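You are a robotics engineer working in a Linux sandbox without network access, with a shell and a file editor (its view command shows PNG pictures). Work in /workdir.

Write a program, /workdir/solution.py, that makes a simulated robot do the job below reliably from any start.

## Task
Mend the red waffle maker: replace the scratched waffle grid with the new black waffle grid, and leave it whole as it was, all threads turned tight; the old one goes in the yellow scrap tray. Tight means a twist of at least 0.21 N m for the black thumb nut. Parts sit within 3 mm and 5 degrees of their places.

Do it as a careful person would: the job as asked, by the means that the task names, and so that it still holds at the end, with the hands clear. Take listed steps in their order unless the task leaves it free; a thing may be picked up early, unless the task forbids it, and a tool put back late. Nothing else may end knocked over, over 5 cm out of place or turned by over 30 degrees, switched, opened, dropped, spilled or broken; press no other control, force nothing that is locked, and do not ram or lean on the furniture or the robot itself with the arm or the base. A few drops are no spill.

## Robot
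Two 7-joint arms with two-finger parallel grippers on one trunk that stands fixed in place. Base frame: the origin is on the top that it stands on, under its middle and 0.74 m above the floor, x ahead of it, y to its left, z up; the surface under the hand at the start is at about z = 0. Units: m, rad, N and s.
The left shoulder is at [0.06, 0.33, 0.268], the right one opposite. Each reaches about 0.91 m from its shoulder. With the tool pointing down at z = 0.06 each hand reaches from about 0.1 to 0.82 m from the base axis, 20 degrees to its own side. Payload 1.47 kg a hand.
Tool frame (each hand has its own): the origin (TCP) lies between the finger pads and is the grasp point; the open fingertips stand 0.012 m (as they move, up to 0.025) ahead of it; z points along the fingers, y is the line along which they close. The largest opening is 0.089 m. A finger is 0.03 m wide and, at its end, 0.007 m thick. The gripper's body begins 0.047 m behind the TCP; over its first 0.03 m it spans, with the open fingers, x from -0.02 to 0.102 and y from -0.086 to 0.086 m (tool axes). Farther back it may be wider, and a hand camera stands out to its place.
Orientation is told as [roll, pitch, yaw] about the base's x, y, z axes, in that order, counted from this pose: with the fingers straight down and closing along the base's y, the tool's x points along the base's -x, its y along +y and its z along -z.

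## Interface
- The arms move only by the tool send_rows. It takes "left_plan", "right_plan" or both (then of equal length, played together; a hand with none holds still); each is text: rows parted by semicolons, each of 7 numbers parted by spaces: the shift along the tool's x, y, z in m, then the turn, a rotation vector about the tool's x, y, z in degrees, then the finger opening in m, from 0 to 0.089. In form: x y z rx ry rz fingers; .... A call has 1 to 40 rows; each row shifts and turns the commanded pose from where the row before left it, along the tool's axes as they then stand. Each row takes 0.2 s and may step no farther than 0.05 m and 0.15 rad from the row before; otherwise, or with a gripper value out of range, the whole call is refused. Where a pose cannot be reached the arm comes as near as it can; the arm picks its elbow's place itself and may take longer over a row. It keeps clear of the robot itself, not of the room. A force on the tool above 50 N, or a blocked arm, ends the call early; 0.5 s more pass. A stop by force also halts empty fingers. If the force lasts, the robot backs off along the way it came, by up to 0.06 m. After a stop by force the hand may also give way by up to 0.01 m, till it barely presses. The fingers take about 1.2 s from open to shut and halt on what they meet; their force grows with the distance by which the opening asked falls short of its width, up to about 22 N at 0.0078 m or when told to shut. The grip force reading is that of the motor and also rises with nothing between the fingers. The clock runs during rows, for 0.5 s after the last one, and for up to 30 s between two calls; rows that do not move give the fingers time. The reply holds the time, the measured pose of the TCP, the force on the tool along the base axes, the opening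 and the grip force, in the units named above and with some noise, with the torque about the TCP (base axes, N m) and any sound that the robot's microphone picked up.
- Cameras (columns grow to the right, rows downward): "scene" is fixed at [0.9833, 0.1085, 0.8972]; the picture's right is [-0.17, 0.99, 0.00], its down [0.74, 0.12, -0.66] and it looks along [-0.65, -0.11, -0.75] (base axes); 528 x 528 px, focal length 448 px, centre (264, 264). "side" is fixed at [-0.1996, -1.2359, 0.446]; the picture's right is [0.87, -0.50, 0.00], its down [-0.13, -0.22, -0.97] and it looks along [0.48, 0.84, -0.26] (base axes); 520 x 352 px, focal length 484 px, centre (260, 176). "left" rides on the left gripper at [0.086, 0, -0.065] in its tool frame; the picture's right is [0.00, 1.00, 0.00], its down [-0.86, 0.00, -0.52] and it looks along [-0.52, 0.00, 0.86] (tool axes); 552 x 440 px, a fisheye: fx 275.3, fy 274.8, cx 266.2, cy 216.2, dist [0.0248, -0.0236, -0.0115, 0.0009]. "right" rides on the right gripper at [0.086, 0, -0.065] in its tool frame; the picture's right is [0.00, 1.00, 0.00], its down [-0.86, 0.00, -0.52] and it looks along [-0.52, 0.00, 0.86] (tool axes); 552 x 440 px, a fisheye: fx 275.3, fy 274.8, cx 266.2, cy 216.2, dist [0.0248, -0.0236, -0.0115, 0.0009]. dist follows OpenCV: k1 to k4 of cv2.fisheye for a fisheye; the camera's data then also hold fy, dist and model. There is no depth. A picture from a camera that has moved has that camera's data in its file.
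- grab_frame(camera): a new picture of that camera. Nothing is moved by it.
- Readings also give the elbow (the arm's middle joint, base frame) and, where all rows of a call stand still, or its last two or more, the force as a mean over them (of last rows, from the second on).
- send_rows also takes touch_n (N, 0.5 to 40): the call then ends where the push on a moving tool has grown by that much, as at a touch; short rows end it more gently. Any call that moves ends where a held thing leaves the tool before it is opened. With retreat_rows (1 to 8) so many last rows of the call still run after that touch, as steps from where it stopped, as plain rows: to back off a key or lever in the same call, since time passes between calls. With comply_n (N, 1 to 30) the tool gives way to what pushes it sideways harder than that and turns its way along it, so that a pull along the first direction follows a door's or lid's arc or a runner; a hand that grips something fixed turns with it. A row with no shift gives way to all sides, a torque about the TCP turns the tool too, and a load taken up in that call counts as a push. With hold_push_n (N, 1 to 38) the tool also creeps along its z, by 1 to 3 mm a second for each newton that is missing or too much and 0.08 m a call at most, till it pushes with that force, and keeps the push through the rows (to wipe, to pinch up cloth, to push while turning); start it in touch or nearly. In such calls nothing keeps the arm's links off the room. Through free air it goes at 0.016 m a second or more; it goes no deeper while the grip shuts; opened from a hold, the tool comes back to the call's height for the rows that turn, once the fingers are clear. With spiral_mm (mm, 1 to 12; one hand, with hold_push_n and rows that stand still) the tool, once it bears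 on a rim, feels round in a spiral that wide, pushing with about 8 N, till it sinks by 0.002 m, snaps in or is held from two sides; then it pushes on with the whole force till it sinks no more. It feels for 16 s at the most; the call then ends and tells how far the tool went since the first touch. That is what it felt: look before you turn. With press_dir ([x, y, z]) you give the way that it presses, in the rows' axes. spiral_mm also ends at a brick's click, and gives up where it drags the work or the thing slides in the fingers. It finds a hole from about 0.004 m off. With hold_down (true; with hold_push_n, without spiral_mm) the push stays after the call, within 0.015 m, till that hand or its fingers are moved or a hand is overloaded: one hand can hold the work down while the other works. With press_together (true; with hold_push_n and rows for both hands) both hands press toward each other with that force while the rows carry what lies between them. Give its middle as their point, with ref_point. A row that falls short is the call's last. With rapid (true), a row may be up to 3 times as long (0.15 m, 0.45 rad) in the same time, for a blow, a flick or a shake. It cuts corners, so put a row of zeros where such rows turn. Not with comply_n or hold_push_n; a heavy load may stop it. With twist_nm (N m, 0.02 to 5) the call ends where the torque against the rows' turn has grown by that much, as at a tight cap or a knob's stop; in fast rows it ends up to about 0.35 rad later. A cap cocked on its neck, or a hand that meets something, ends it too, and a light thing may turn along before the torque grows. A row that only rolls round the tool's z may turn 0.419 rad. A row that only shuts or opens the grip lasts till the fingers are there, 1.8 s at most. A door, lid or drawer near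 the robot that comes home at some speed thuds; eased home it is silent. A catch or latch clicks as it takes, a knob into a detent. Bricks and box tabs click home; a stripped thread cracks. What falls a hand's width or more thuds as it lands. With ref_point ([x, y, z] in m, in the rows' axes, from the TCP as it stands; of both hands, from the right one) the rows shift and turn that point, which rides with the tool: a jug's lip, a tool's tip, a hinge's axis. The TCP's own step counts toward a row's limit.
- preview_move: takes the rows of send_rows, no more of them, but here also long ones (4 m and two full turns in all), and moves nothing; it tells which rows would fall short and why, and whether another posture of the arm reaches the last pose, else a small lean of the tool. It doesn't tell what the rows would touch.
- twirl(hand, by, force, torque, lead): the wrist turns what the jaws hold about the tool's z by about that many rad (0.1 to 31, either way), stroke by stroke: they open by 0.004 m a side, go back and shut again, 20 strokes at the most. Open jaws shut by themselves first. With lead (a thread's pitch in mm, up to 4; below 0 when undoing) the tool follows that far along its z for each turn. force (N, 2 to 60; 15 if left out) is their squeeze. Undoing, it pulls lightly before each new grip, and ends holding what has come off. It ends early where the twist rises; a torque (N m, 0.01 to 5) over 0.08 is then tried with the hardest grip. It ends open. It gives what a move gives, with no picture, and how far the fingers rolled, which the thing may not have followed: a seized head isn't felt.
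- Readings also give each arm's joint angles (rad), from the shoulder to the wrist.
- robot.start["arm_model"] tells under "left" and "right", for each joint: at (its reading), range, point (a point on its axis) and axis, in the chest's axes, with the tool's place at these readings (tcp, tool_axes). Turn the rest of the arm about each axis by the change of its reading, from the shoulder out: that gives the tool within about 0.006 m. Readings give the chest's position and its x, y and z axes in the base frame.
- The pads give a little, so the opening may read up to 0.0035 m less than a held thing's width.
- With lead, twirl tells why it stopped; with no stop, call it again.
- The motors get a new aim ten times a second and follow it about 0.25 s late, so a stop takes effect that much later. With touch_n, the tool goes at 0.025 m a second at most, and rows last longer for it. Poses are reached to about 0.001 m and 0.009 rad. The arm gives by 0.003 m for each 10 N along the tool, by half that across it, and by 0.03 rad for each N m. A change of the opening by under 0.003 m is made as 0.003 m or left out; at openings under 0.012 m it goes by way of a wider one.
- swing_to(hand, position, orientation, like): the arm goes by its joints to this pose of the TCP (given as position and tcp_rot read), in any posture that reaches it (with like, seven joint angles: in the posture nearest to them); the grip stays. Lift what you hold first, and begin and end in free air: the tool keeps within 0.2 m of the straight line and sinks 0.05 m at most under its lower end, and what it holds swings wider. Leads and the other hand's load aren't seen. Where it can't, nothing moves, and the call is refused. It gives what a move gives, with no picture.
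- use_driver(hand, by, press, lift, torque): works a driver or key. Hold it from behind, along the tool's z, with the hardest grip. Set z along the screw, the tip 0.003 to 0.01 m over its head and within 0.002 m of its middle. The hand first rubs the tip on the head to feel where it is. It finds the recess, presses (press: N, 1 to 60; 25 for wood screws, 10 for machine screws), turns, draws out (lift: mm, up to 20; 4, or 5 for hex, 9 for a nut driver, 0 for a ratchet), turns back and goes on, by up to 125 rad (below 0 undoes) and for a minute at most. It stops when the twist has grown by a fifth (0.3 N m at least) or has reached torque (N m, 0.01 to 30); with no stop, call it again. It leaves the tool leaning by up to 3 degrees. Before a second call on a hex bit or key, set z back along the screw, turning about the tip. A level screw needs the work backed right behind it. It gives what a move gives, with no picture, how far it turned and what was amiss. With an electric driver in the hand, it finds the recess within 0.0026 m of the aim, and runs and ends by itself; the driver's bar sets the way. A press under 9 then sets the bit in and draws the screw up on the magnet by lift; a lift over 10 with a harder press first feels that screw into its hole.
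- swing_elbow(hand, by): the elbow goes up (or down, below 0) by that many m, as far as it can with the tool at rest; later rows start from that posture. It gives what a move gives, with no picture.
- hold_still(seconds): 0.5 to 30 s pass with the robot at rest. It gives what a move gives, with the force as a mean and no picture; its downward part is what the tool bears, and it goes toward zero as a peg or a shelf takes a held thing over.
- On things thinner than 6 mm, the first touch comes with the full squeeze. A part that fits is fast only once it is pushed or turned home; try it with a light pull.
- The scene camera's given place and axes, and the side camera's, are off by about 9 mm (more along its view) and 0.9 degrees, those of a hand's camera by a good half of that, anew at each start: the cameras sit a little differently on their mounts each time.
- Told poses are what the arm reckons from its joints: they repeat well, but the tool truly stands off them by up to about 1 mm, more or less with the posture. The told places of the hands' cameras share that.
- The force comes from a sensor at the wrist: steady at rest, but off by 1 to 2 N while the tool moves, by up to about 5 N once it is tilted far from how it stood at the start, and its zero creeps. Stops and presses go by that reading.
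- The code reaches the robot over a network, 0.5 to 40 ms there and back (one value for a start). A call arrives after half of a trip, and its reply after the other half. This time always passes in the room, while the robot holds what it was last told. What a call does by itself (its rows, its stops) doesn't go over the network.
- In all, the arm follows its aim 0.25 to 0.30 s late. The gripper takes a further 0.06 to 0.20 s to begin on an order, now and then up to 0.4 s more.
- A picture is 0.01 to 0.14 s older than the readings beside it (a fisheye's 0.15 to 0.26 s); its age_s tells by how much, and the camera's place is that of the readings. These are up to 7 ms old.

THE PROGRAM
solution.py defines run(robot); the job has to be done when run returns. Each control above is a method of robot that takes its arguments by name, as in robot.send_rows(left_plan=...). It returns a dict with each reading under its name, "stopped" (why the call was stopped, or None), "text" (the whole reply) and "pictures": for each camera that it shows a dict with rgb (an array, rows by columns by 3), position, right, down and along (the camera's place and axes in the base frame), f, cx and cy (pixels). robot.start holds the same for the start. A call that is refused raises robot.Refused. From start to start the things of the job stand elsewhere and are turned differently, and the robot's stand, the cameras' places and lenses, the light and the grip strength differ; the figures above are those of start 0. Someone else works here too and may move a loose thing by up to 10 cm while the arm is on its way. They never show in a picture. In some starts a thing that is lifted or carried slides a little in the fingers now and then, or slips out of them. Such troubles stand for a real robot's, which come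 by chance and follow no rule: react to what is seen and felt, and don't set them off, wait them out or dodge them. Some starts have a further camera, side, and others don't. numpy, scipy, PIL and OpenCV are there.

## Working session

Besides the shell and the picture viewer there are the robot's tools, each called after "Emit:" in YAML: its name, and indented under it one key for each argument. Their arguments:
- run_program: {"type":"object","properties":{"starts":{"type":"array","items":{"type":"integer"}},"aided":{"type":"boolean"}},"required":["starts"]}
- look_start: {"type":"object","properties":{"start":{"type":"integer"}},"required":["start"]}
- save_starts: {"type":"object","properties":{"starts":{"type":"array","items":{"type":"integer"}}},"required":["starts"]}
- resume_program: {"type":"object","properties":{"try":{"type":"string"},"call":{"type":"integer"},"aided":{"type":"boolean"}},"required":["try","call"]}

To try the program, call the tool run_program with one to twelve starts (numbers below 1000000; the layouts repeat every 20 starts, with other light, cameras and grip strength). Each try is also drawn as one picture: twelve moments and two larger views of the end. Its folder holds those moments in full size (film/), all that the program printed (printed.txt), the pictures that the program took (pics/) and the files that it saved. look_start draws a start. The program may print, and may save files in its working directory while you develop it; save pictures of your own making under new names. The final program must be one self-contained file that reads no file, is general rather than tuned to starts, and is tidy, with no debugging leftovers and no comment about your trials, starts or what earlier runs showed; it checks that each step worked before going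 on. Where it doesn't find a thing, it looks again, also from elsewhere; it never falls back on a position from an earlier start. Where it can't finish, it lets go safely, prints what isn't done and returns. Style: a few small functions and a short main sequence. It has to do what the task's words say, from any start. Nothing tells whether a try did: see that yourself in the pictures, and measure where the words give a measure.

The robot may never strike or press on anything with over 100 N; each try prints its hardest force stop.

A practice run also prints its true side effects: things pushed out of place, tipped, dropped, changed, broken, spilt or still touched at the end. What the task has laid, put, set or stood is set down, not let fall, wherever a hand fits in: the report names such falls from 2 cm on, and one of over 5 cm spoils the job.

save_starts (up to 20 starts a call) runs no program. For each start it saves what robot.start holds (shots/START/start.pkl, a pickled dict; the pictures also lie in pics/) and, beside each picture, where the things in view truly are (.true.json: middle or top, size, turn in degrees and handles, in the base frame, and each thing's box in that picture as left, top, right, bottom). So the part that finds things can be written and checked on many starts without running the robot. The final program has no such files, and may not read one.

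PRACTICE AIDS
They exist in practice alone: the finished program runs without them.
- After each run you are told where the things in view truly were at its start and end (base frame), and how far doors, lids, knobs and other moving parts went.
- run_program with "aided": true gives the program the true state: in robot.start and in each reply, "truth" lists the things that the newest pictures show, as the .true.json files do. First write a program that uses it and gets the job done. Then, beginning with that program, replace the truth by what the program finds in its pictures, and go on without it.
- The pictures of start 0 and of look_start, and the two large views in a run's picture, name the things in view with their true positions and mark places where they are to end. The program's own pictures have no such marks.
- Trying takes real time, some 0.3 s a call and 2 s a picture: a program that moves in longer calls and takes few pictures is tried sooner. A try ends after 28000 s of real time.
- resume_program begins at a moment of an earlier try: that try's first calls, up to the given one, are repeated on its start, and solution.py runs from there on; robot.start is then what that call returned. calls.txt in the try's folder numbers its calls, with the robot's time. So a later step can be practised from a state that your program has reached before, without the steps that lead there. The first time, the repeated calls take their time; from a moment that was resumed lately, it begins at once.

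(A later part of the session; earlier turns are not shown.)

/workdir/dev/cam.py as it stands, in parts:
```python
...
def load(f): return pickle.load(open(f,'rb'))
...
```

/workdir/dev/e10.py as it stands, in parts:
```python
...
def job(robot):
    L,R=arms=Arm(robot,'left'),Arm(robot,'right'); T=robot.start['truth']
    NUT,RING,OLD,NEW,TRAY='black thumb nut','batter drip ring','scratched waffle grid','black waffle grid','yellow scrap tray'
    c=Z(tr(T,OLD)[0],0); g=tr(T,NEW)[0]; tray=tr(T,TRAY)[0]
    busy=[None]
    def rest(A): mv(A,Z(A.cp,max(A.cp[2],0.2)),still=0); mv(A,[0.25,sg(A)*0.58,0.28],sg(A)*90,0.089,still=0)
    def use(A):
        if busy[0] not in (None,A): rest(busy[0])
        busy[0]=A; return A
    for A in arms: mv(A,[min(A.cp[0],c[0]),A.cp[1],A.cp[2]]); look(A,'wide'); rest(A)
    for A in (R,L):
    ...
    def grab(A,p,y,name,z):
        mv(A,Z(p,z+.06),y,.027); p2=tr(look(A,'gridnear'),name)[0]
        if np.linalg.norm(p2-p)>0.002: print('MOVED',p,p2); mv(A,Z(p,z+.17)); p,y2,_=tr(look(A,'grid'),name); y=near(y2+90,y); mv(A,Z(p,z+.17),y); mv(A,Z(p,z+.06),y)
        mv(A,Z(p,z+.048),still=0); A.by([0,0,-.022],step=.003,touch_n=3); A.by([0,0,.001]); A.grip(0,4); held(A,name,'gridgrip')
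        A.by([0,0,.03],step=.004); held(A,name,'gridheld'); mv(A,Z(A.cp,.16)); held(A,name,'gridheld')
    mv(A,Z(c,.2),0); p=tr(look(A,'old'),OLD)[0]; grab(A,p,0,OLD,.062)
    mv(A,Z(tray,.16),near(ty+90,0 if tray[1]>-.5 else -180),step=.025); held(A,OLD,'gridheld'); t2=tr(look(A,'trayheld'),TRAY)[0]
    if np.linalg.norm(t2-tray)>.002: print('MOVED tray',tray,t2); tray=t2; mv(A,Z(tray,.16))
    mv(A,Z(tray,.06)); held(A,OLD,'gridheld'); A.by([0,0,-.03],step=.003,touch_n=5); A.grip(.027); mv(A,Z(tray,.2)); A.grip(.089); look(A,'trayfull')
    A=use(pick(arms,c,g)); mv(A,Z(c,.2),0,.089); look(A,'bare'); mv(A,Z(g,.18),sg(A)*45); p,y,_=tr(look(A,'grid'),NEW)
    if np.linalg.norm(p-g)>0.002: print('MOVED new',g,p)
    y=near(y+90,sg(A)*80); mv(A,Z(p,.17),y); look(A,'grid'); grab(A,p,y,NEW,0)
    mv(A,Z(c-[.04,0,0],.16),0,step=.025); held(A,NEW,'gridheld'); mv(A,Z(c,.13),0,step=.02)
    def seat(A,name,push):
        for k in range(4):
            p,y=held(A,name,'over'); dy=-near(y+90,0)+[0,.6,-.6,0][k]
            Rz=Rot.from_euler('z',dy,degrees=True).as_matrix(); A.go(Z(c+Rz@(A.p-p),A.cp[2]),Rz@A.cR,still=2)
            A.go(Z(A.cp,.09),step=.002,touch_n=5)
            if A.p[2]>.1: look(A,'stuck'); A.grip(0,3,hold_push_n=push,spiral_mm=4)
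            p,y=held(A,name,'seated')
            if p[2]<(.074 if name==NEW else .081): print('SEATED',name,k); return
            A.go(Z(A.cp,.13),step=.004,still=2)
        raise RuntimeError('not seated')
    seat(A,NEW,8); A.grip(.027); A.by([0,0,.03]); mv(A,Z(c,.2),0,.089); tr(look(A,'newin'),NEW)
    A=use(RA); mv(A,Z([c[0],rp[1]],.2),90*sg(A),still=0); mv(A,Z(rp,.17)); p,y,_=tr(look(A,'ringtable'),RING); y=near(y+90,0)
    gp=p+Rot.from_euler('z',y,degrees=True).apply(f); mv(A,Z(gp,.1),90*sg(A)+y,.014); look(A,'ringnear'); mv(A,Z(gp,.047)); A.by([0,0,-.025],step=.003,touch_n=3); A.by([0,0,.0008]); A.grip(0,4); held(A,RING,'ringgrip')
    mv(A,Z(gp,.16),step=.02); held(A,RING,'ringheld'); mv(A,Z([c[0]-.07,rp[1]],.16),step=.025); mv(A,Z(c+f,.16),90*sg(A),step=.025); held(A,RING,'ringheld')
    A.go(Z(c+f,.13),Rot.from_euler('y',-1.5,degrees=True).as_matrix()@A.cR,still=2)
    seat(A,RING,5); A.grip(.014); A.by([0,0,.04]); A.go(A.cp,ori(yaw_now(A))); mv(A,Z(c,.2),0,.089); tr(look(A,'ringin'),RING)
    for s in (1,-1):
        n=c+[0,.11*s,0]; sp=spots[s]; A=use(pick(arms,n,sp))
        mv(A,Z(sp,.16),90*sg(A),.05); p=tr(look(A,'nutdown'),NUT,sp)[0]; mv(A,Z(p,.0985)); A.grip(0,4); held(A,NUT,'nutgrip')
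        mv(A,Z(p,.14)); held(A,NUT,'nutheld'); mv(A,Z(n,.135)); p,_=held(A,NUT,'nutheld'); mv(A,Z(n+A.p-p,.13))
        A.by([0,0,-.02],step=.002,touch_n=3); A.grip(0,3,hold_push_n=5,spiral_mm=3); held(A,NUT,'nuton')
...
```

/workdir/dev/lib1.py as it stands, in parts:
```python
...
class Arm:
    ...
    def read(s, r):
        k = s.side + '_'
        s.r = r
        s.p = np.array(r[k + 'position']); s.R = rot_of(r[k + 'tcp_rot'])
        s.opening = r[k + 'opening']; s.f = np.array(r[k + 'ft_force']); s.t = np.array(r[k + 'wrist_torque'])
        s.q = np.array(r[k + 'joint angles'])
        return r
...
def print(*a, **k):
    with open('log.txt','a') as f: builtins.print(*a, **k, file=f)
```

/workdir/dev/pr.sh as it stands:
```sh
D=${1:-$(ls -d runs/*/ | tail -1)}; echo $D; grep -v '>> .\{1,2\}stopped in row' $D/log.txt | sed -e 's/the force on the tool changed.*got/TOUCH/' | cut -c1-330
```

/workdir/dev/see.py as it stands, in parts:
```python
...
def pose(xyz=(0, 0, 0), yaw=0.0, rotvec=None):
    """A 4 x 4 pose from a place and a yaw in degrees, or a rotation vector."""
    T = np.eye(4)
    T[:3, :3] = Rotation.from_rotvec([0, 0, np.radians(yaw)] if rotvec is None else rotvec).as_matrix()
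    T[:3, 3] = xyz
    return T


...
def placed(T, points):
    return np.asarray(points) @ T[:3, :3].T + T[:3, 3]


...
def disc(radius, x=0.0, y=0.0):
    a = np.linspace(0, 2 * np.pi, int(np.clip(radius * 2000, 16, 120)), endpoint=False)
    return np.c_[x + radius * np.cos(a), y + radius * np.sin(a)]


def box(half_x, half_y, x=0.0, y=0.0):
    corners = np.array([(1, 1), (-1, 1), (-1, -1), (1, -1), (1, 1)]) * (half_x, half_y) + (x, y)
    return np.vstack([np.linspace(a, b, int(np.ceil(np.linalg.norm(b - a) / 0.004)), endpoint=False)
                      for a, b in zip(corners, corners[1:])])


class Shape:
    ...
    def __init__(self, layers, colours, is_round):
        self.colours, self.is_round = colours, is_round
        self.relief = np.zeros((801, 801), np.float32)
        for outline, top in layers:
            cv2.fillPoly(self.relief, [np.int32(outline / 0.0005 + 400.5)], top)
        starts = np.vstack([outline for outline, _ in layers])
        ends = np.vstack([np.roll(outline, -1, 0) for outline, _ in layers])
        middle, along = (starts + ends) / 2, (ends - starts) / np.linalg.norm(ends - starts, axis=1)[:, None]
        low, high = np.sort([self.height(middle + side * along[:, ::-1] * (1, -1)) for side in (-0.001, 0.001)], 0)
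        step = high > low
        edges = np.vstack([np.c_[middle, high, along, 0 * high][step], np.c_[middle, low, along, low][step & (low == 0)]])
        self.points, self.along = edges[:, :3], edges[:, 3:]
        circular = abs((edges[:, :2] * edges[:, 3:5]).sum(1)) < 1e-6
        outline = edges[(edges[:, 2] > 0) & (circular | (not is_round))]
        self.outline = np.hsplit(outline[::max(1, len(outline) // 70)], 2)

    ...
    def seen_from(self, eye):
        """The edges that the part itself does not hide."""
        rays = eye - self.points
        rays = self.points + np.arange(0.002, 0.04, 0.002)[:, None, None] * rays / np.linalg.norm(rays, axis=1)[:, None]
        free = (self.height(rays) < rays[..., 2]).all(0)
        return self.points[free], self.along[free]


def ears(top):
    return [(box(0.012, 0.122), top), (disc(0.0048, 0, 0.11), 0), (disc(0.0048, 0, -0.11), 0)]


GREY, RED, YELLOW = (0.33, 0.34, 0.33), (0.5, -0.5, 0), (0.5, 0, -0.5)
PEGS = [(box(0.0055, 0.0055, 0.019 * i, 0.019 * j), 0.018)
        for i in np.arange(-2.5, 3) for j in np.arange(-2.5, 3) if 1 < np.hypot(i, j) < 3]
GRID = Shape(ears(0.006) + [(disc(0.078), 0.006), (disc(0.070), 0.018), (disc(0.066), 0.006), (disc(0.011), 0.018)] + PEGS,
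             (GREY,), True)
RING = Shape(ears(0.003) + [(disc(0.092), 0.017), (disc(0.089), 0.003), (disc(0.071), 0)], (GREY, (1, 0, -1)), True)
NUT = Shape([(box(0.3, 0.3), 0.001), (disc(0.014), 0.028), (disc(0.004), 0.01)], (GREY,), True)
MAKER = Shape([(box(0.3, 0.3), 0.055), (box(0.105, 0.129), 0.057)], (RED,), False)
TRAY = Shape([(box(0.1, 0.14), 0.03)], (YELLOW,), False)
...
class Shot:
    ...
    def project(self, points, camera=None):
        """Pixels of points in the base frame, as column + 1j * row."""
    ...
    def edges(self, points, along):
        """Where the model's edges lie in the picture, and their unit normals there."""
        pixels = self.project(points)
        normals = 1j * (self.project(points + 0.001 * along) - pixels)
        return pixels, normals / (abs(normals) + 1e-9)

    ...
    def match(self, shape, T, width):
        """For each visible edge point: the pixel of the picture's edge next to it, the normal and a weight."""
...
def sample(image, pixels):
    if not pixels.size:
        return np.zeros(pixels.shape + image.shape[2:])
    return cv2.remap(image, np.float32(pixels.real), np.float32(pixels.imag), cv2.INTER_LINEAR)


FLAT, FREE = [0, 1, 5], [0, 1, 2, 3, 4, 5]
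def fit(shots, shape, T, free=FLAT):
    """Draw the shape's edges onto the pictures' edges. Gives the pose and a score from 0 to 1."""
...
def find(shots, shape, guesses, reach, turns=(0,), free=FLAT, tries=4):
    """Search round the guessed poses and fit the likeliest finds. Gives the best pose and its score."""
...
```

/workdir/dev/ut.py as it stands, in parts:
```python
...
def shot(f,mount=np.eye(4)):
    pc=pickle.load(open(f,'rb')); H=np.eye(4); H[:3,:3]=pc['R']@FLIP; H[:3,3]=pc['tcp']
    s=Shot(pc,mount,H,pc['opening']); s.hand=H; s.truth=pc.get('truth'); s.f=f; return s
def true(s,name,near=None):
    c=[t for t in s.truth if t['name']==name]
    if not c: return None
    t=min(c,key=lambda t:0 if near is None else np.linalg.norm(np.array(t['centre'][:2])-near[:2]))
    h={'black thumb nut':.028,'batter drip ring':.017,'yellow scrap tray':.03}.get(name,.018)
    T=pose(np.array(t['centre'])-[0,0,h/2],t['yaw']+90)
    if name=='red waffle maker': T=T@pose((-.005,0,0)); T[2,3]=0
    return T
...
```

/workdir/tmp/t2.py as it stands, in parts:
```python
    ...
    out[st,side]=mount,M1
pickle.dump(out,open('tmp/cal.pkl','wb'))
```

```bash
cd /workdir && cat > tmp/t3.py <<'E'
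import sys; sys.path.insert(0,'dev')
from ut import *
from collections import defaultdict
cal=pickle.load(open('tmp/cal.pkl','rb'))
def shots(*tags):
    for st in (1,2,3,5,7,8,14,15):
        for tag in tags:
            for f in sorted(glob.glob(f'runs/011_start{st}/*_{tag}.pkl')):
                side=f.split('_')[-2]; s=shot(f,cal[st,side][0]); s.M=cal[st,side][1]; yield s
def measure(name,shape,pairs,w=2):
    G=defaultdict(list)
    for s,T in pairs:
        P,A=shape.seen_from(placed(np.linalg.inv(T),s.camera[:3,3])); px,_=s.edges(placed(T,P),A@T[:3,:3].T); A=A[sample(s.clear,px[None])[0]>0]
        p,found,n,wt=s.match(shape,T,w); o=np.c_[A[:,1],-A[:,0],0*A[:,0]]
        u=s.project(placed(T,p)); m=((found-u)/n).real
        jr=((s.project(placed(T,p+.001*o))-u)/n).real; jz=((s.project(placed(T,p+[0,0,.001]))-u)/n).real
        for i in range(len(p)):
            r=np.hypot(*p[i,:2]); d=p[i]@o[i]
            if abs(p[i]@A[i])<1e-6 and shape.is_round: k=('circ',round(r,4),p[i,2])
            elif shape is GRID and r<.064: k=('peg',round(d,4),p[i,2])
            elif shape is MAKER or shape is TRAY: k=('side',tuple(o[i,:2].round()),p[i,2])
            elif np.hypot(p[i,0],abs(p[i,1])-.11)<.006: k=('hole',0,p[i,2])
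            else: k=('ear',round(d,4),p[i,2])
            G[k].append((jr[i],jz[i],m[i],wt[i]))
    print(name)
    for k in sorted(G):
        a=np.array(G[k]); W=np.sqrt(a[:,3])
        r=least_squares(lambda x:(a[:,:2]@x-a[:,2])*W,[0,0],loss='cauchy',f_scale=.5)
        print('  ',k[0],np.array(k[1])*1000,round(k[2]*1000,1),'n',len(a),'w %.2f'%a[:,3].mean(),'dr,dz',r.x,'med res %.2f'%np.median(abs(r.fun)))
if __name__=='__main__':
    measure('old',GRID,[(s,s.M@pose((0,0,.062))) for s in shots('old')])
    measure('new',GRID,[(s,fit([s],GRID,true(s,'black waffle grid'))[0]) for s in shots('grid','newin')]+[(s,fit([s],GRID,true(s,'black waffle grid'))[0]) for s in shots('gridnear') if s.hand[2,3]<.1])
    measure('ring',RING,[(s,fit([s],RING,true(s,'batter drip ring'))[0]) for s in shots('ringtable','ringnear')])
    measure('ring on',RING,[(s,s.M@pose((0,0,.068))) for s in shots('cal','ring')])
    measure('maker',MAKER,[(s,s.M) for s in shots('cal','bare','nutdown')],5)
    measure('nut',NUT,[(s,s.M@pose((0,y,.071))) for s in shots('cal') for y in (.11,-.11)])
    measure('tray',TRAY,[(s,fit([s],TRAY,true(s,'yellow scrap tray'))[0]) for s in shots('tray','trayfull')])
E
python tmp/t3.py
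```

```text
old
   circ 10.9 18.0 n 176 w 0.87 dr,dz [-0.28  0.67] med res 0.25
   circ 12.0 18.0 n 16 w 0.95 dr,dz [-1.18  0.83] med res 0.25
   circ 66.0 18.0 n 960 w 0.98 dr,dz [-0.31  1.44] med res 0.16
   circ 70.0 18.0 n 960 w 0.92 dr,dz [-0.71 -2.26] med res 0.52
   circ 78.0 6.0 n 621 w 0.94 dr,dz [-0.28  0.78] med res 0.27
   ear 12.0 0.0 n 176 w 0.97 dr,dz [-0.86 -0.49] med res 0.17
   ear 12.0 6.0 n 352 w 0.94 dr,dz [ 0.84 -0.92] med res 0.24
   ear 122.0 6.0 n 96 w 0.79 dr,dz [ 2.65 -2.54] med res 0.39
   hole 0 0.0 n 112 w 0.59 dr,dz [  4.73 -11.52] med res 0.73
   hole 0 6.0 n 256 w 0.74 dr,dz [-1.13 -0.29] med res 0.41
   peg -42.0 18.0 n 384 w 0.96 dr,dz [-0.22 -0.19] med res 0.16
   peg -23.0 18.0 n 576 w 0.96 dr,dz [-0.28 -0.33] med res 0.19
   peg -4.0 18.0 n 384 w 0.96 dr,dz [-0.21 -0.11] med res 0.21
   peg 15.0 18.0 n 384 w 0.96 dr,dz [-0.21 -0.  ] med res 0.21
   peg 34.0 18.0 n 576 w 0.98 dr,dz [-0.27  0.03] med res 0.18
   peg 53.0 18.0 n 384 w 0.98 dr,dz [-0.34 -0.01] med res 0.18
new
   circ 10.9 18.0 n 615 w 0.87 dr,dz [-0.21  0.47] med res 0.23
   circ 12.0 18.0 n 56 w 0.87 dr,dz [-1.04  0.39] med res 0.22
   circ 66.0 18.0 n 3189 w 0.97 dr,dz [-0.04  0.76] med res 0.16
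   circ 70.0 18.0 n 3188 w 0.92 dr,dz [-0.5   0.62] med res 1.04
   circ 78.0 0.0 n 66 w 0.98 dr,dz [0.11 2.85] med res 0.11
   circ 78.0 6.0 n 2301 w 0.97 dr,dz [ 0.13 -0.15] med res 0.15
   ear 12.0 0.0 n 556 w 0.98 dr,dz [0.3  1.91] med res 0.12
   ear 12.0 6.0 n 1232 w 0.97 dr,dz [ 0.78 -1.11] med res 0.29
   ear 122.0 6.0 n 336 w 0.94 dr,dz [-0.07  0.99] med res 0.16
   hole 0 0.0 n 371 w 0.72 dr,dz [0.57 0.39] med res 0.84
   hole 0 6.0 n 896 w 0.86 dr,dz [0.07 0.93] med res 0.31
   peg -42.0 18.0 n 1273 w 0.92 dr,dz [-0.4  -0.85] med res 0.16
   peg -23.0 18.0 n 1840 w 0.91 dr,dz [-0.37 -0.85] med res 0.17
   peg -4.0 18.0 n 1302 w 0.93 dr,dz [-0.33 -0.74] med res 0.22
   peg 15.0 18.0 n 1238 w 0.93 dr,dz [-0.2  -0.59] med res 0.22
   peg 34.0 18.0 n 1853 w 0.93 dr,dz [-0.18 -0.62] med res 0.16
   peg 53.0 18.0 n 1301 w 0.97 dr,dz [-0.18 -0.55] med res 0.14
ring
   circ 71.0 0.0 n 1466 w 0.94 dr,dz [0.46 2.63] med res 0.20
   circ 71.0 3.0 n 1656 w 0.95 dr,dz [0.48 0.21] med res 0.18
   circ 89.0 17.0 n 1562 w 0.93 dr,dz [-0.5   0.03] med res 0.33
   circ 92.0 0.0 n 88 w 0.74 dr,dz [-0.76  9.11] med res 0.21
   circ 92.0 17.0 n 1560 w 0.95 dr,dz [ 0.05 -0.35] med res 0.30
   ear 12.0 0.0 n 64 w 0.96 dr,dz [-0.58  1.19] med res 0.11
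   ear 12.0 3.0 n 295 w 0.92 dr,dz [-0.03 -0.24] med res 0.19
   ear 122.0 3.0 n 133 w 0.93 dr,dz [0.11 0.48] med res 0.16
   hole 0 0.0 n 256 w 0.95 dr,dz [-0.    2.89] med res 0.33
   hole 0 3.0 n 355 w 0.96 dr,dz [-0.06  0.34] med res 0.28
ring on
   circ 71.0 0.0 n 9055 w 0.96 dr,dz [0.05 2.78] med res 0.94
   circ 71.0 3.0 n 10227 w 0.97 dr,dz [0.09 1.44] med res 0.58
   circ 89.0 17.0 n 9418 w 0.91 dr,dz [-1.05  1.4 ] med res 0.36
   circ 92.0 0.0 n 435 w 0.88 dr,dz [0.05 2.03] med res 0.23
   circ 92.0 17.0 n 9325 w 0.86 dr,dz [-0.45  0.36] med res 0.95
   ear 12.0 0.0 n 701 w 0.97 dr,dz [1.4  4.14] med res 0.79
   ear 12.0 3.0 n 1901 w 0.72 dr,dz [-0.01  0.62] med res 0.63
   ear 122.0 0.0 n 12 w 0.92 dr,dz [-1.94 -8.3 ] med res 0.62
   ear 122.0 3.0 n 937 w 0.65 dr,dz [0.33 0.3 ] med res 0.97
   hole 0 0.0 n 1517 w 0.59 dr,dz [1.08 0.03] med res 0.99
   hole 0 3.0 n 2367 w 0.69 dr,dz [ 1.11 -1.13] med res 0.93
maker
   side [-1000.    -0.] 57.0 n 6352 w 0.77 dr,dz [-2.77  0.5 ] med res 0.31
   side [    0. -1000.] 57.0 n 4882 w 0.52 dr,dz [-1.58 -0.23] med res 0.42
   side [   0. 1000.] 57.0 n 4968 w 0.52 dr,dz [-1.82  0.1 ] med res 0.37
   side [1000.   -0.] 57.0 n 4811 w 0.60 dr,dz [-6.98  1.76] med res 0.52
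nut
   circ 3.9 28.0 n 2271 w 0.98 dr,dz [0.09 1.25] med res 0.26
   circ 13.899999999999999 28.0 n 3982 w 0.96 dr,dz [0.09 0.64] med res 0.41
tray
   side [-1000.    -0.] 30.0 n 1047 w 0.92 dr,dz [0.19 0.04] med res 0.09
   side [    0. -1000.] 30.0 n 750 w 0.91 dr,dz [ 0.54 -0.31] med res 0.12
   side [   0. 1000.] 30.0 n 738 w 0.93 dr,dz [-0.01  0.64] med res 0.11
   side [1000.   -0.] 30.0 n 1046 w 0.91 dr,dz [-0.01  0.72] med res 0.11
```

```bash
cd /workdir && python - <<'E'
s=open('dev/see.py').read()
s=s.replace("""        step = high > low
        edges = np.vstack([np.c_[middle, high, along, 0 * high][step], np.c_[middle, low, along, low][step & (low == 0)]])
""","""        edges = np.c_[middle, high, along, 0 * high][high > low]
""")
s=s.replace("edges[(edges[:, 2] > 0) & (circular | (not is_round))]","edges[circular | (not is_round)]")
s=s.replace("(box(0.3, 0.3), 0.001), ","").replace("(box(0.3, 0.3), 0.055), (box(0.105, 0.129), 0.057)","(box(0.101, 0.127), 0.057)")
s=s.replace("box(0.0055, 0.0055,","box(0.0053, 0.0053,").replace("disc(0.089)","disc(0.0885)").replace("disc(0.071)","disc(0.0715)")
s=s.replace("[(box(0.012, 0.122), top), ","[(box(0.012, 0.024, 0, 0.098), top), (box(0.012, 0.024, 0, -0.098), top), ")
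s=s.replace("(0.5, -0.5, 0)","(1, -1, 0)")
open('dev/see.py','w').write(s)
E
python tmp/t2.py | grep maker | sed 's/.*maker err//'; python tmp/t3.py
```

```text
 [-0.31  0.33  0.    0.05  0.  ] 1.5
 [ 0.15 -0.07  0.   -0.23  0.  ] 1.3
 [ 0.34 -0.05  0.    0.11  0.  ] 1.2
 [ 0.6  -0.9   0.   -0.14  0.  ] 1.5
 [-0.77  0.86  0.    0.05  0.  ] 1.3
 [-0.54 -0.08  0.    0.04  0.  ] 1.6
 [-0.24  0.05  0.   -0.02  0.  ] 1.5
 [0.12 0.05 0.   0.07 0.  ] 1.2
 [ 1.24 -0.09  0.    0.15  0.  ] 1.4
 [0.08 0.32 0.   0.1  0.  ] 1.4
 [-0.03 -0.09  0.    0.16  0.  ] 1.4
 [ 0.11 -0.4   0.   -0.03  0.  ] 1.5
 [-0.18  0.06  0.   -0.02  0.  ] 1.4
 [-0.03 -0.14  0.   -0.26  0.  ] 1.5
 [ 0.07  0.35  0.   -0.22  0.  ] 1.4
 [0.33 0.47 0.   0.11 0.  ] 1.3
old
   circ 10.9 18.0 n 176 w 0.87 dr,dz [-0.29  0.73] med res 0.24
   circ 66.0 18.0 n 960 w 0.98 dr,dz [-0.34  1.48] med res 0.16
   circ 70.0 18.0 n 960 w 0.92 dr,dz [-0.74 -2.23] med res 0.52
   circ 78.0 6.0 n 621 w 0.94 dr,dz [-0.3   0.83] med res 0.25
   ear 12.0 6.0 n 352 w 0.94 dr,dz [ 0.83 -0.87] med res 0.23
   ear 122.0 6.0 n 96 w 0.78 dr,dz [ 2.64 -2.54] med res 0.39
   hole 0 6.0 n 256 w 0.74 dr,dz [-1.13 -0.28] med res 0.40
   peg -42.2 18.0 n 384 w 0.97 dr,dz [-0.04 -0.12] med res 0.16
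   peg -23.2 18.0 n 576 w 0.96 dr,dz [-0.11 -0.27] med res 0.18
   peg -4.2 18.0 n 384 w 0.97 dr,dz [-0.05 -0.06] med res 0.20
   peg 14.8 18.0 n 384 w 0.97 dr,dz [-0.06  0.05] med res 0.20
   peg 33.8 18.0 n 576 w 0.98 dr,dz [-0.13  0.08] med res 0.17
   peg 52.8 18.0 n 384 w 0.98 dr,dz [-0.19  0.02] med res 0.18
new
   circ 10.9 18.0 n 615 w 0.87 dr,dz [-0.23  0.65] med res 0.23
   circ 66.0 18.0 n 3189 w 0.97 dr,dz [-0.13  0.93] med res 0.15
   circ 70.0 18.0 n 3186 w 0.92 dr,dz [-0.59  0.78] med res 1.10
   circ 78.0 6.0 n 2304 w 0.97 dr,dz [0.03 0.06] med res 0.14
   ear 12.0 6.0 n 1232 w 0.97 dr,dz [ 0.76 -0.96] med res 0.28
   ear 122.0 6.0 n 336 w 0.94 dr,dz [-0.11  1.03] med res 0.16
   hole 0 6.0 n 896 w 0.85 dr,dz [0.08 1.  ] med res 0.30
   peg -42.2 18.0 n 1275 w 0.93 dr,dz [-0.21 -0.68] med res 0.14
   peg -23.2 18.0 n 1841 w 0.93 dr,dz [-0.19 -0.68] med res 0.15
   peg -4.2 18.0 n 1300 w 0.95 dr,dz [-0.17 -0.58] med res 0.20
   peg 14.8 18.0 n 1240 w 0.94 dr,dz [-0.07 -0.44] med res 0.21
   peg 33.8 18.0 n 1853 w 0.94 dr,dz [-0.07 -0.45] med res 0.15
   peg 52.8 18.0 n 1301 w 0.97 dr,dz [-0.08 -0.39] med res 0.13
ring
   circ 71.5 3.0 n 1653 w 0.95 dr,dz [0.07 0.17] med res 0.15
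   circ 88.5 17.0 n 1561 w 0.92 dr,dz [-0.17  0.01] med res 0.24
   circ 92.0 17.0 n 1560 w 0.95 dr,dz [ 0.03 -0.3 ] med res 0.27
   ear 12.0 3.0 n 294 w 0.92 dr,dz [-0.05  0.  ] med res 0.16
   ear 12.0 17.0 n 51 w 0.01 dr,dz [-0.81 -1.05] med res 0.00
   ear 122.0 3.0 n 132 w 0.94 dr,dz [0.07 0.41] med res 0.20
   hole 0 3.0 n 356 w 0.96 dr,dz [-0.01  0.29] med res 0.25
ring on
   circ 71.5 3.0 n 10223 w 0.97 dr,dz [-0.33  1.62] med res 0.55
   circ 88.5 17.0 n 9432 w 0.90 dr,dz [-0.65  1.39] med res 0.33
   circ 92.0 17.0 n 9319 w 0.86 dr,dz [-0.47  0.42] med res 0.95
   ear 12.0 3.0 n 1901 w 0.72 dr,dz [0.   0.64] med res 0.64
   ear 12.0 17.0 n 332 w 0.04 dr,dz [-0.6  2.5] med res 0.00
   ear 122.0 3.0 n 937 w 0.65 dr,dz [0.3  0.34] med res 0.96
   hole 0 3.0 n 2367 w 0.69 dr,dz [ 1.1  -1.08] med res 0.92
maker
   side [-1000.    -0.] 57.0 n 6275 w 0.91 dr,dz [0.95 0.64] med res 0.24
   side [    0. -1000.] 57.0 n 4731 w 0.69 dr,dz [ 0.23 -0.14] med res 0.42
   side [   0. 1000.] 57.0 n 4805 w 0.70 dr,dz [0.06 0.17] med res 0.41
   side [1000.   -0.] 57.0 n 4990 w 0.75 dr,dz [-3.13  1.72] med res 0.52
nut
   circ 3.9 28.0 n 2270 w 0.98 dr,dz [0.09 1.29] med res 0.25
   circ 13.899999999999999 28.0 n 3981 w 0.96 dr,dz [0.09 0.67] med res 0.40
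tray
   side [-1000.    -0.] 30.0 n 1047 w 0.92 dr,dz [0.18 0.03] med res 0.09
   side [    0. -1000.] 30.0 n 750 w 0.91 dr,dz [ 0.59 -0.4 ] med res 0.11
   side [   0. 1000.] 30.0 n 738 w 0.93 dr,dz [-0.02  0.65] med res 0.10
   side [1000.   -0.] 30.0 n 1046 w 0.91 dr,dz [-0.01  0.69] med res 0.11
```

```bash
cd /workdir && sed -i 's/(box(0.101, 0.127), 0.057)/(box(0.1004, 0.1272, -0.0017), 0.057)/' dev/see.py && cat > tmp/t4.py <<'E'
import sys; sys.path.insert(0,'dev'); sys.path.insert(0,'tmp')
from t3 import *
def stats(name,L):
    a=np.array(L); print('%-22s n=%d'%(name,len(a)),'mean',a.mean(0),'sd',a.std(0),'max',abs(a[:,:-1]).max(0),'minscore %.2f'%a[:,-1].min())
for tag in ('cal','bare','old','over','nutdown','nutheld','ring','nut'):
    stats('maker '+tag,[np.r_[err(T,s.M)[[0,1,3]],sc] for s in shots(tag) for T,sc in [fit([s],MAKER,s.M)] if 'start1/' not in s.f])
def heldfit(tag,shape,names,free):
    L=[]
    for s in shots(tag):
        c=[U for n in names for U in [true(s,n,s.hand[:3,3])] if U is not None]
        if not c: continue
        U=min(c,key=lambda U:np.linalg.norm(U[:3,3]-s.hand[:3,3]))
        if (shape is RING)!=(0.002<s.picture['opening']<.01) or s.picture['opening']<.002: continue
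        T,sc=find([s],shape,[U@pose((0,0,dz)) for dz in (-.005,0,.005)],.006,turns=range(-6,7,2),free=free); L.append(np.r_[err(T,U),sc])
    stats(names[0][:12]+' '+tag,L)
for tag in ('gridheld','over'): heldfit(tag,GRID,('black waffle grid','scratched waffle grid'),FREE)
for tag in ('ringheld','over'): heldfit(tag,RING,('batter drip ring',),FREE)
heldfit('nutheld',NUT,('black thumb nut',),[0,1,2])
for tag,sh,n in (('grid',GRID,'black waffle grid'),('newin',GRID,'black waffle grid'),('trayfull',GRID,'scratched waffle grid'),('ringtable',RING,'batter drip ring'),('ringnear',RING,'batter drip ring'),('ringin',RING,'batter drip ring'),('ring',RING,'batter drip ring'),('nutdown',NUT,'black thumb nut'),('tight',NUT,'black thumb nut'),('trayheld',TRAY,'yellow scrap tray')):
  for free in (FLAT,FREE if sh is not NUT else [0,1,2]):
    stats(tag+str(len(free)),[np.r_[err(T,U),sc] for s in shots(tag) for U in [true(s,n,s.hand[:3,3])] for T,sc in [fit([s],sh,U,free)]])
E
python tmp/t4.py
```

```text
maker cal              n=70 mean [-0.05  0.02  0.02  0.66] sd [0.31 0.39 0.06 0.05] max [0.81 0.98 0.15] minscore 0.53
maker bare             n=6 mean [0.3  0.1  0.06 0.79] sd [0.2  0.35 0.05 0.02] max [0.67 0.76 0.12] minscore 0.76
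maker old              n=7 mean [ 0.19  0.46 -0.05  0.78] sd [0.22 0.17 0.03 0.01] max [0.57 0.71 0.1 ] minscore 0.76
maker over             n=10 mean [ 0.02  0.65 -0.03  0.58] sd [0.3  1.3  0.23 0.1 ] max [0.51 3.37 0.47] minscore 0.45
maker nutdown          n=22 mean [-0.14 -0.11 -0.01  0.7 ] sd [0.27 0.36 0.11 0.04] max [0.73 1.09 0.18] minscore 0.66
maker nutheld          n=44 mean [-0.09 -0.1  -0.03  0.71] sd [0.36 0.34 0.1  0.08] max [0.89 1.23 0.22] minscore 0.57
maker ring             n=7 mean [ 0.02  0.08 -0.03  0.6 ] sd [0.16 0.4  0.06 0.02] max [0.42 0.98 0.09] minscore 0.57
maker nut              n=14 mean [ 0.24 -0.32 -0.01  0.62] sd [0.5  0.94 0.15 0.07] max [1.13 3.57 0.44] minscore 0.52
black waffle gridheld  n=51 mean [-0.01 -0.12  0.26  0.05  0.68  0.72] sd [0.57 0.57 0.49 0.23 0.28 0.03] max [1.7  1.31 1.62 0.57 1.42] minscore 0.63
black waffle over      n=7 mean [0.05 0.4  0.14 0.08 0.77 0.7 ] sd [0.49 0.54 0.55 0.32 0.18 0.02] max [0.81 0.9  1.38 0.61 1.09] minscore 0.68
batter drip  ringheld  n=35 mean [0.25 0.37 0.54 0.58 1.33 0.78] sd [0.8  0.67 0.78 0.82 0.74 0.03] max [1.93 1.41 2.12 2.11 2.75] minscore 0.71
batter drip  over      n=5 mean [ 0.51  0.35  0.43 -0.59  0.99  0.78] sd [0.56 0.57 0.95 1.97 0.06 0.02] max [1.22 1.04 2.29 4.15 1.1 ] minscore 0.76
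black thumb  nutheld   n=52 mean [-0.37 -0.96 -0.3   0.12  0.    0.85] sd [0.49 2.76 1.86 3.38 0.   0.07] max [1.99 6.51 5.65 6.   0.  ] minscore 0.69
grid3                  n=14 mean [-0.05 -0.01  0.    0.01  0.    0.78] sd [0.56 0.38 0.   0.3  0.   0.02] max [0.93 0.81 0.   0.44 0.  ] minscore 0.75
grid6                  n=14 mean [ 0.02  0.03 -0.12  0.01  0.36  0.78] sd [0.58 0.4  0.29 0.3  0.14 0.02] max [0.99 0.9  0.62 0.43 0.65] minscore 0.76
newin3                 n=7 mean [-0.02 -0.09  0.    0.02  0.    0.72] sd [0.32 0.43 0.   0.23 0.   0.01] max [0.61 0.78 0.   0.35 0.  ] minscore 0.69
newin6                 n=7 mean [ 0.14 -0.08 -0.31  0.02  0.42  0.72] sd [0.31 0.43 0.29 0.22 0.1  0.01] max [0.51 0.74 0.69 0.36 0.59] minscore 0.70
trayfull3              n=7 mean [ 0.46 -0.25  0.   -0.16  0.    0.77] sd [0.47 0.55 0.   0.08 0.   0.01] max [1.32 1.13 0.   0.26 0.  ] minscore 0.77
trayfull6              n=7 mean [ 0.38 -0.23 -0.16 -0.13  0.5   0.77] sd [0.42 0.55 0.45 0.1  0.26 0.01] max [1.13 1.06 0.69 0.25 0.93] minscore 0.76
ringtable3             n=7 mean [-0.16  0.45  0.    0.03  0.    0.89] sd [0.83 0.72 0.   0.09 0.   0.02] max [1.32 1.48 0.   0.15 0.  ] minscore 0.85
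ringtable6             n=7 mean [-0.21  0.47 -0.24  0.03  0.25  0.89] sd [0.81 0.73 0.12 0.09 0.13 0.02] max [1.35 1.52 0.38 0.16 0.47] minscore 0.85
ringnear3              n=7 mean [ 0.23  0.34  0.   -0.04  0.    0.79] sd [0.85 0.72 0.   0.1  0.   0.01] max [1.66 1.26 0.   0.21 0.  ] minscore 0.77
ringnear6              n=7 mean [0.22 0.37 0.13 0.02 0.2  0.79] sd [0.74 0.69 0.41 0.12 0.05 0.01] max [1.36 1.18 0.96 0.24 0.26] minscore 0.78
ringin3                n=5 mean [0.56 0.21 0.   0.1  0.   0.64] sd [0.39 0.61 0.   0.25 0.   0.01] max [1.21 0.88 0.   0.37 0.  ] minscore 0.63
ringin6                n=5 mean [ 0.6   0.31 -0.7   0.12  1.57  0.65] sd [0.39 0.62 0.23 0.11 0.53 0.01] max [1.27 0.97 1.11 0.29 2.62] minscore 0.63
ring3                  n=8 mean [ 0.69  0.63  0.   -0.11  0.    0.66] sd [0.56 0.79 0.   0.25 0.   0.02] max [1.85 2.01 0.   0.41 0.  ] minscore 0.63
ring6                  n=8 mean [ 0.65  0.74  0.22 -0.04  0.34  0.66] sd [0.49 0.71 0.53 0.36 0.17 0.02] max [1.75 2.02 1.39 0.86 0.67] minscore 0.63
nutdown3               n=26 mean [-0.24 -0.13  0.   -0.12  0.    0.81] sd [0.49 0.92 0.   0.06 0.   0.05] max [1.15 1.9  0.   0.23 0.  ] minscore 0.68
nutdown3               n=26 mean [-0.24 -0.22  1.52  0.    0.    0.81] sd [0.51 0.92 1.22 0.   0.   0.05] max [1.16 1.62 3.47 0.   0.  ] minscore 0.69
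tight3                 n=10 mean [-0.2   0.52  0.   -0.1   0.    0.81] sd [0.87 0.56 0.   0.07 0.   0.05] max [1.7  1.23 0.   0.22 0.  ] minscore 0.74
tight3                 n=10 mean [-0.23  0.06  0.86  0.    0.    0.81] sd [0.65 0.59 1.13 0.   0.   0.05] max [1.2  0.81 2.77 0.   0.  ] minscore 0.73
trayheld3              n=7 mean [ 0.46 -0.12  0.    0.08  0.    0.48] sd [0.51 0.86 0.   0.32 0.   0.01] max [1.41 1.55 0.   0.5  0.  ] minscore 0.46
trayheld6              n=7 mean [0.77 0.33 1.71 0.07 2.19 0.51] sd [0.93 3.17 0.69 0.29 1.89 0.02] max [2.07 6.11 2.69 0.56 6.01] minscore 0.49
```

```bash
cd /workdir && sh dev/pr.sh runs/011_start15 | grep -A22 -m1 "TRUE black thumb" | cut -c1-260; echo ......; sh dev/pr.sh runs/011_start15 | tail -32 | cut -c1-300; echo .....;  sh dev/pr.sh runs/011_start1 | grep -A10 "t=539 over" | cut -c1-300
```

```text
      TRUE black thumb nut [0.315, 0.16, 0.085] -90.0 0
right t=54.6 [0.3142 0.1601 0.1119] e [-0.8  0.1 -0.6] [  0.     0.17 -30.08] F [-0.5 -0.5  0. ] T [ 0.08 -0.08 -0.01] op 0.0448 0.0 q [-1.14 -0.73  2.04  1.82  0.74  1.08 -2.  ] None 
right t=119.7 [0.3151 0.1603 0.1169] e [0.3 0.3 4.5] [ 0.17 -0.29 19.77] F [-1.2  0.2  0.2] T [-0.02 -0.18  0.  ] op 0.042 0.1 q [-1.24 -0.61  2.19  1.83  0.59  1.   -2.78] None twirl{'by': -31, 'force': 20, 'lead': -1.25}
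   >> ['fingers rolled: -9.25', 'strokes: 6']
right t=184.9 [0.3152 0.1602 0.121 ] e [ 0.1 -0.1  4.1] [ 0.4   0.29 24.12] F [-0.8 -0.2 -0.2] T [ 0.03 -0.11  0.  ] op 0.0423 0.1 q [-1.33 -0.55  2.31  1.83  0.49  0.98 -2.8 ] None twirl{'by': -31, 'force': 20, 'lead': -1.25}
   >> ['fingers rolled: -12.566', 'strokes: 5']
right t=247.1 [0.3144 0.1603 0.126 ] e [-0.8  0.1  5. ] [-0.11  0.29 24.41] F [-0.9 -0.2 -0.2] T [ 0.03 -0.12  0.  ] op 0.0413 0.1 q [-1.29 -0.56  2.25  1.82  0.52  1.02 -2.82] None twirl{'by': -31, 'force': 20, 'lead': -1.25}
   >> ['fingers rolled: -12.566', 'strokes: 5']
right t=279.0 [0.3156 0.1602 0.1331] e [ 1.2 -0.1  7.1] [-0.17  0.17 24.24] F [-0.3 -0.3 -0.1] T [ 0.06 -0.03  0.01] op 0.0272 28.0 q [-1.28 -0.56  2.24  1.81  0.51  1.03 -2.81] it has come off its thread and is still held twirl{'by': -31, 'force': 20, 'lead':
   >> ['fingers rolled: -6.283', 'strokes: 3', 'stopped: it has come off its thread and is still held']
      TRUE black thumb nut [0.316, 0.16, 0.098] 70.0 1
HELD t=279 nutoff [-0.4 -0.2 35.1] 45.8 1 0.0272
right t=283.2 [0.3155 0.1601 0.1396] e [ 0.5  0.1 -0.4] [  0.11   0.06 -90.01] F [-0.6 -0.6 -0.1] T [ 0.1  -0.08  0.01] op 0.0272 27.9 q [-1.07 -0.79  1.89  1.78  0.81  1.19 -1.  ] None 
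      TRUE black thumb nut [0.315, 0.161, 0.105] -45.0 1
HELD t=283 nutheld [ 0.9 -0.6 34.6] 45.0 1 0.0272
right t=284.8 [0.2299 0.1598 0.1344] e [-0.1 -0.2 -0.6] [  0.     0.06 -90.01] F [-0.8  0.   0.4] T [ 0.01 -0.1   0.  ] op 0.0272 27.9 q [-0.8  -0.74  1.82  1.94  0.81  1.14 -0.88] None 
      TRUE black thumb nut [0.23, 0.16, 0.099] -45.0 1
HELD t=285 nutheld [ 0.2  0.1 35.4] 45.0 1 0.0272
right t=285.7 [0.2302 0.1601 0.1092] e [ 0.2  0.1 -0.8] [  0.11   0.06 -90.01] F [-0.8 -0.4  0.1] T [ 0.07 -0.1   0.  ] op 0.0272 28.5 q [-0.82 -0.77  1.87  1.96  0.85  1.09 -0.9 ] None 
right t=286.8 [0.2299 0.1602 0.1059] e [-0.1  0.2 16.1] [  0.     0.06 -90.01] F [-1.  -0.6  0.8] T [ 0.1  -0.11  0.  ] op 0.0272 27.8 q [-0.83 -0.77  1.88  1.96  0.85  1.09 -0.9 ] stopped in row 3 (right hand): TOUCH {'touch_n': 2}
right t=288.4 [0.2299 0.1602 0.1058] e [ 0.   0.  -0.1] [  0.     0.06 -90.01] F [-0.9 -0.4  0.2] T [ 0.08 -0.12  0.  ] op 0.0504 0.0 q [-0.83 -0.77  1.88  1.96  0.85  1.09 -0.9 ] None 
right t=289.8 [0.2303 0.1604 0.1601] e [0.3 0.4 0.1] [  0.     0.   -90.01] F [-0.9 -0.3  0. ] T [ 0.04 -0.12  0.  ] op 0.0504 0.0 q [-0.78 -0.71  1.78  1.9   0.76  1.18 -0.85] None 
      TRUE black thumb nut [0.23, 0.161, 0.071] -45.0 0
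......
right t=855.1 [0.3153 0.1599 0.1697] e [ 0.1 -0.4  0.5] [ -0.97   0.52 -49.9 ] F [-0.5 -0.3 -0.1] T [ 0.05 -0.06  0.  ] op 0.0413 0.0 q [ 1.38  0.35 -0.33  1.77  0.15  1.05 -1.28] None 
      TRUE black thumb nut [0.315, 0.16, 0.085] -65.0 0
right t=855.9 [0.3149 0.1599 0.1999] e [-0.3 -0.4 -0.1] [ -0.17   0.29 -49.9 ] F [-0.2 -0.3 -0.3] T [ 0.04 -0.01  0.  ] op 0.0413 0.1 q [ 1.38  0.31 -0.33  1.74  0.12  1.11 -1.26] None 
right t=860.2 [ 0.2487 -0.5802  0.2795] e [-1.3 -0.2 -0.5] [  0.     0.4  -90.13] F [-0.5 -0.2  0.2] T [ 0.02 -0.06 -0.01] op 0.0888 0.1 q [ 0.61 -1.3  -0.86  2.31 -0.85  1.86 -1.58] None 
left t=864.6 [ 0.2277 -0.0601  0.1595] e [-2.3 -0.1 -0.5] [ 0.11  0.   89.9 ] F [-0.4  0.   0.2] T [ 0.01 -0.07  0.01] op 0.05 0.1 q [-0.01 -0.15  1.15  2.32  0.18  0.9  -0.55] None 
      TRUE black thumb nut [0.23, -0.06, 0.071] 147.0 0
left t=866.0 [ 0.229  -0.0605  0.0984] e [-1.  -0.5 -0.1] [-0.    0.11 89.9 ] F [-0.7 -0.3  0.2] T [ 0.06 -0.11  0.01] op 0.05 0.1 q [-0.01  0.15  1.17  2.38 -0.22  0.71 -0.25] None 
left t=868.0 [ 0.2289 -0.0605  0.0983] e [-0.9 -0.4 -0.2] [-0.    0.11 89.9 ] F [-0.8 -0.2  0.5] T [ 0.05 -0.1   0.01] op 0.0281 28.4 q [-0.01  0.15  1.17  2.38 -0.22  0.71 -0.25] None 
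      TRUE black thumb nut [0.229, -0.06, 0.071] 147.0 0
HELD t=868 nutgrip [-0.6 -0.1 27.3] 57.0 0 0.0281
left t=869.3 [ 0.229  -0.0602  0.1402] e [-1.  -0.2  0.2] [ 0.   0.  89.9] F [-0.5 -0.4  0.2] T [ 0.06 -0.08  0.01] op 0.0281 27.4 q [-0.14 -0.1   1.3   2.34  0.13  0.83 -0.51] None 
      TRUE black thumb nut [0.229, -0.06, 0.113] 147.0 0
HELD t=869 nutheld [-0.2  0.  27.2] 57.0 0 0.0281
left t=870.9 [ 0.3141 -0.0601  0.134 ] e [-0.9 -0.1 -1. ] [-0.    0.11 89.9 ] F [-0.8 -0.7 -0.2] T [ 0.11 -0.13  0.01] op 0.0281 27.5 q [-0.12  0.26  1.15  2.19 -0.31  0.87 -0.35] None 
      TRUE black thumb nut [0.314, -0.06, 0.107] 147.0 0
HELD t=871 nutheld [-0.2  0.1 27. ] 57.0 0 0.0281
left t=872.1 [ 0.3143 -0.0608  0.1302] e [-0.8 -0.7  0.2] [-0.    0.11 89.9 ] F [-0.5 -0.4  0.2] T [ 0.08 -0.08  0.02] op 0.0281 28.1 q [-0.11  0.27  1.14  2.19 -0.32  0.86 -0.34] None 
left t=874.1 [ 0.3149 -0.0603  0.1199] e [ 0.  -0.   9.9] [-0.    0.11 89.9 ] F [-0.5  0.3  0.7] T [-0.02 -0.09  0.03] op 0.0281 28.2 q [-0.08  0.3   1.11  2.2  -0.36  0.84 -0.32] stopped in row 8 (left hand): TOUCH {'touch_n': 3}
left t=884.5 [ 0.3148 -0.0557  0.1198] e [-0.1  4.6 -0.1] [ 0.11  0.52 88.29] F [-0.4 -0.6  0.9] T [ 0.09 -0.07  0.02] op 0.0276 27.5 q [-0.11  0.27  1.12  2.22 -0.33  0.82 -0.37] stopped in row 3 (left hand): it sank and bears again, or is held from two sides; the commanded pose is now the measured
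   >> ['the left tool went since the first touch: [0.0001, 0.0047, -0.0001]', 'stopped in row 3 (left hand): it sank and bears again, or is held from two sides; the commanded pose is now the measured one']
      TRUE black thumb nut [0.315, -0.058, 0.093] 139.0 9
HELD t=884 nuton [ 2.1 -0.3 26.8] 50.7 9 0.0276
left t=948.9 [ 0.3143 -0.0601  0.1166] e [-0.5 -4.4 -3.2] [ -0.29   0.17 -72.19] F [-0.2 -0.3  0.2] T [ 0.04 -0.03  0.01] op 0.0413 0.0 q [-0.22  0.45  1.28  2.18 -0.56  0.9  -3.  ] None twirl{'by': 31, 'force': 20, 'lead': 1.25, 'torque': 0.28}
   >> ['fingers rolled: 18.5', 'strokes: 7']
left t=1011.3 [ 0.3136 -0.0606  0.1145] e [-0.7 -0.5 -2.1] [  0.8    0.11 -72.88] F [-0.2 -0.3  0.5] T [ 0.07 -0.05  0.02] op 0.0413 0.1 q [-0.15  0.37  1.2   2.2  -0.48  0.86 -3.06] None twirl{'by': 31, 'force': 20, 'lead': 1.25, 'torque': 0.28}
   >> ['fingers rolled: 15.708', 'strokes: 6']
left t=1047.3 [ 0.3138 -0.0598  0.1136] e [ 0.2  0.8 -0.9] [ 0.06 -0.52 14.04] F [-0.7 -0.4  0.5] T [ 0.07 -0.11  0.02] op 0.0413 0.0 q [ 0.15  0.22  0.87  2.22 -0.25  0.8  -1.72] the twist at the wrist rose to the torque asked for twirl{'by': 31, 'force': 20, 'lead': 1.25, 'torque': 0.28}
   >> ['fingers rolled: 5.376', 'strokes: 4', 'stopped: the twist at the wrist rose to the torque asked for']
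left t=1048.5 [ 0.3141 -0.0597  0.1735] e [ 0.3  0.1 -0.1] [-0.11 -0.57 13.98] F [-0.6  0.3  0.2] T [-0.03 -0.11  0.  ] op 0.0413 0.0 q [ 0.09  0.07  0.92  2.15 -0.08  0.94 -1.84] None 
      TRUE black thumb nut [0.314, -0.06, 0.085] -1.0 0
left t=1050.0 [0.3149 0.0501 0.2006] e [-0.1  0.1  0.6] [-0.06 -0.11 -0.34] F [-0.7 -0.1  0.5] T [ 0.02 -0.12  0.  ] op 0.0888 0.1 q [ 0.1  -0.36  0.68  2.4   0.26  1.03 -2.53] None 
DONE
.....
HELD t=539 over [-0.6 -0.3 28.4] -90.0 0 0.0216
left t=540.6 [0.3653 0.0003 0.1305] e [0.9 0.  0.4] [0.   0.   0.29] F [ 0.1  0.8 -4.3] T [-0.12 -0.01  0.01] op 0.0216 27.8 q [ 0.88  0.06 -0.05  2.26  0.    0.81 -2.31] None 
left t=544.8 [0.3647 0.0003 0.1001] e [ 0.3  0.  10.1] [0.11 0.   0.29] F [ 0.2  0.6 -2.7] T [-0.16  0.06  0.03] op 0.0216 27.8 q [ 0.87  0.12 -0.04  2.3   0.01  0.72 -2.32] stopped in row 18 (left hand): TOUCH {'touch_n': 5}
left t=562.0 [ 0.3649 -0.0005  0.0988] e [ 0.2 -0.8 -1.3] [-0.57 -0.92 -3.78] F [0.8 4.8 3.5] T [-0.13  0.04 -0.04] op 0.0216 28.2 q [ 0.84  0.12 -0.01  2.31 -0.    0.69 -2.38] None {'hold_push_n': 8, 'spiral_mm': 4}
   >> ['the left tool went since the first touch: [0.0, -0.0005, -0.0014]']
      TRUE black waffle grid [0.365, -0.001, 0.071] -90.0 0
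HELD t=562 seated [ 0.3 -0.2 27.8] -86.2 0 0.0216
SEATED black waffle grid 0
left t=563.8 [ 0.3646 -0.0004  0.0987] e [-0.3  0.1 -0.1] [-0.57 -0.8  -4.01] F [0.4 0.6 0. ] T [-0.07  0.07  0.  ] op 0.0272 0.1 q [ 0.84  0.12 -0.01  2.31 -0.    0.69 -2.38] None 
left t=564.8 [ 0.3631 -0.0011  0.1251] e [-1.8 -0.6 -3.7] [-0.57 -0.8  -4.01] F [ 0.4  0.9 -0.1] T [-0.13  0.06  0.01] op 0.0272 0.0 q [ 0.83  0.06 -0.    2.29 -0.    0.77 -2.38] None 
left t=566.1 [0.3642 0.0001 0.1963] e [-0.8  0.1 -3.7] [-0.17  0.17 -0.17] F [0.3 0.6 0. ] T [-0.1   0.05  0.  ] op 0.0888 0.1 q [ 0.82 -0.04  0.    2.17  0.    1.   -2.33] None 
```

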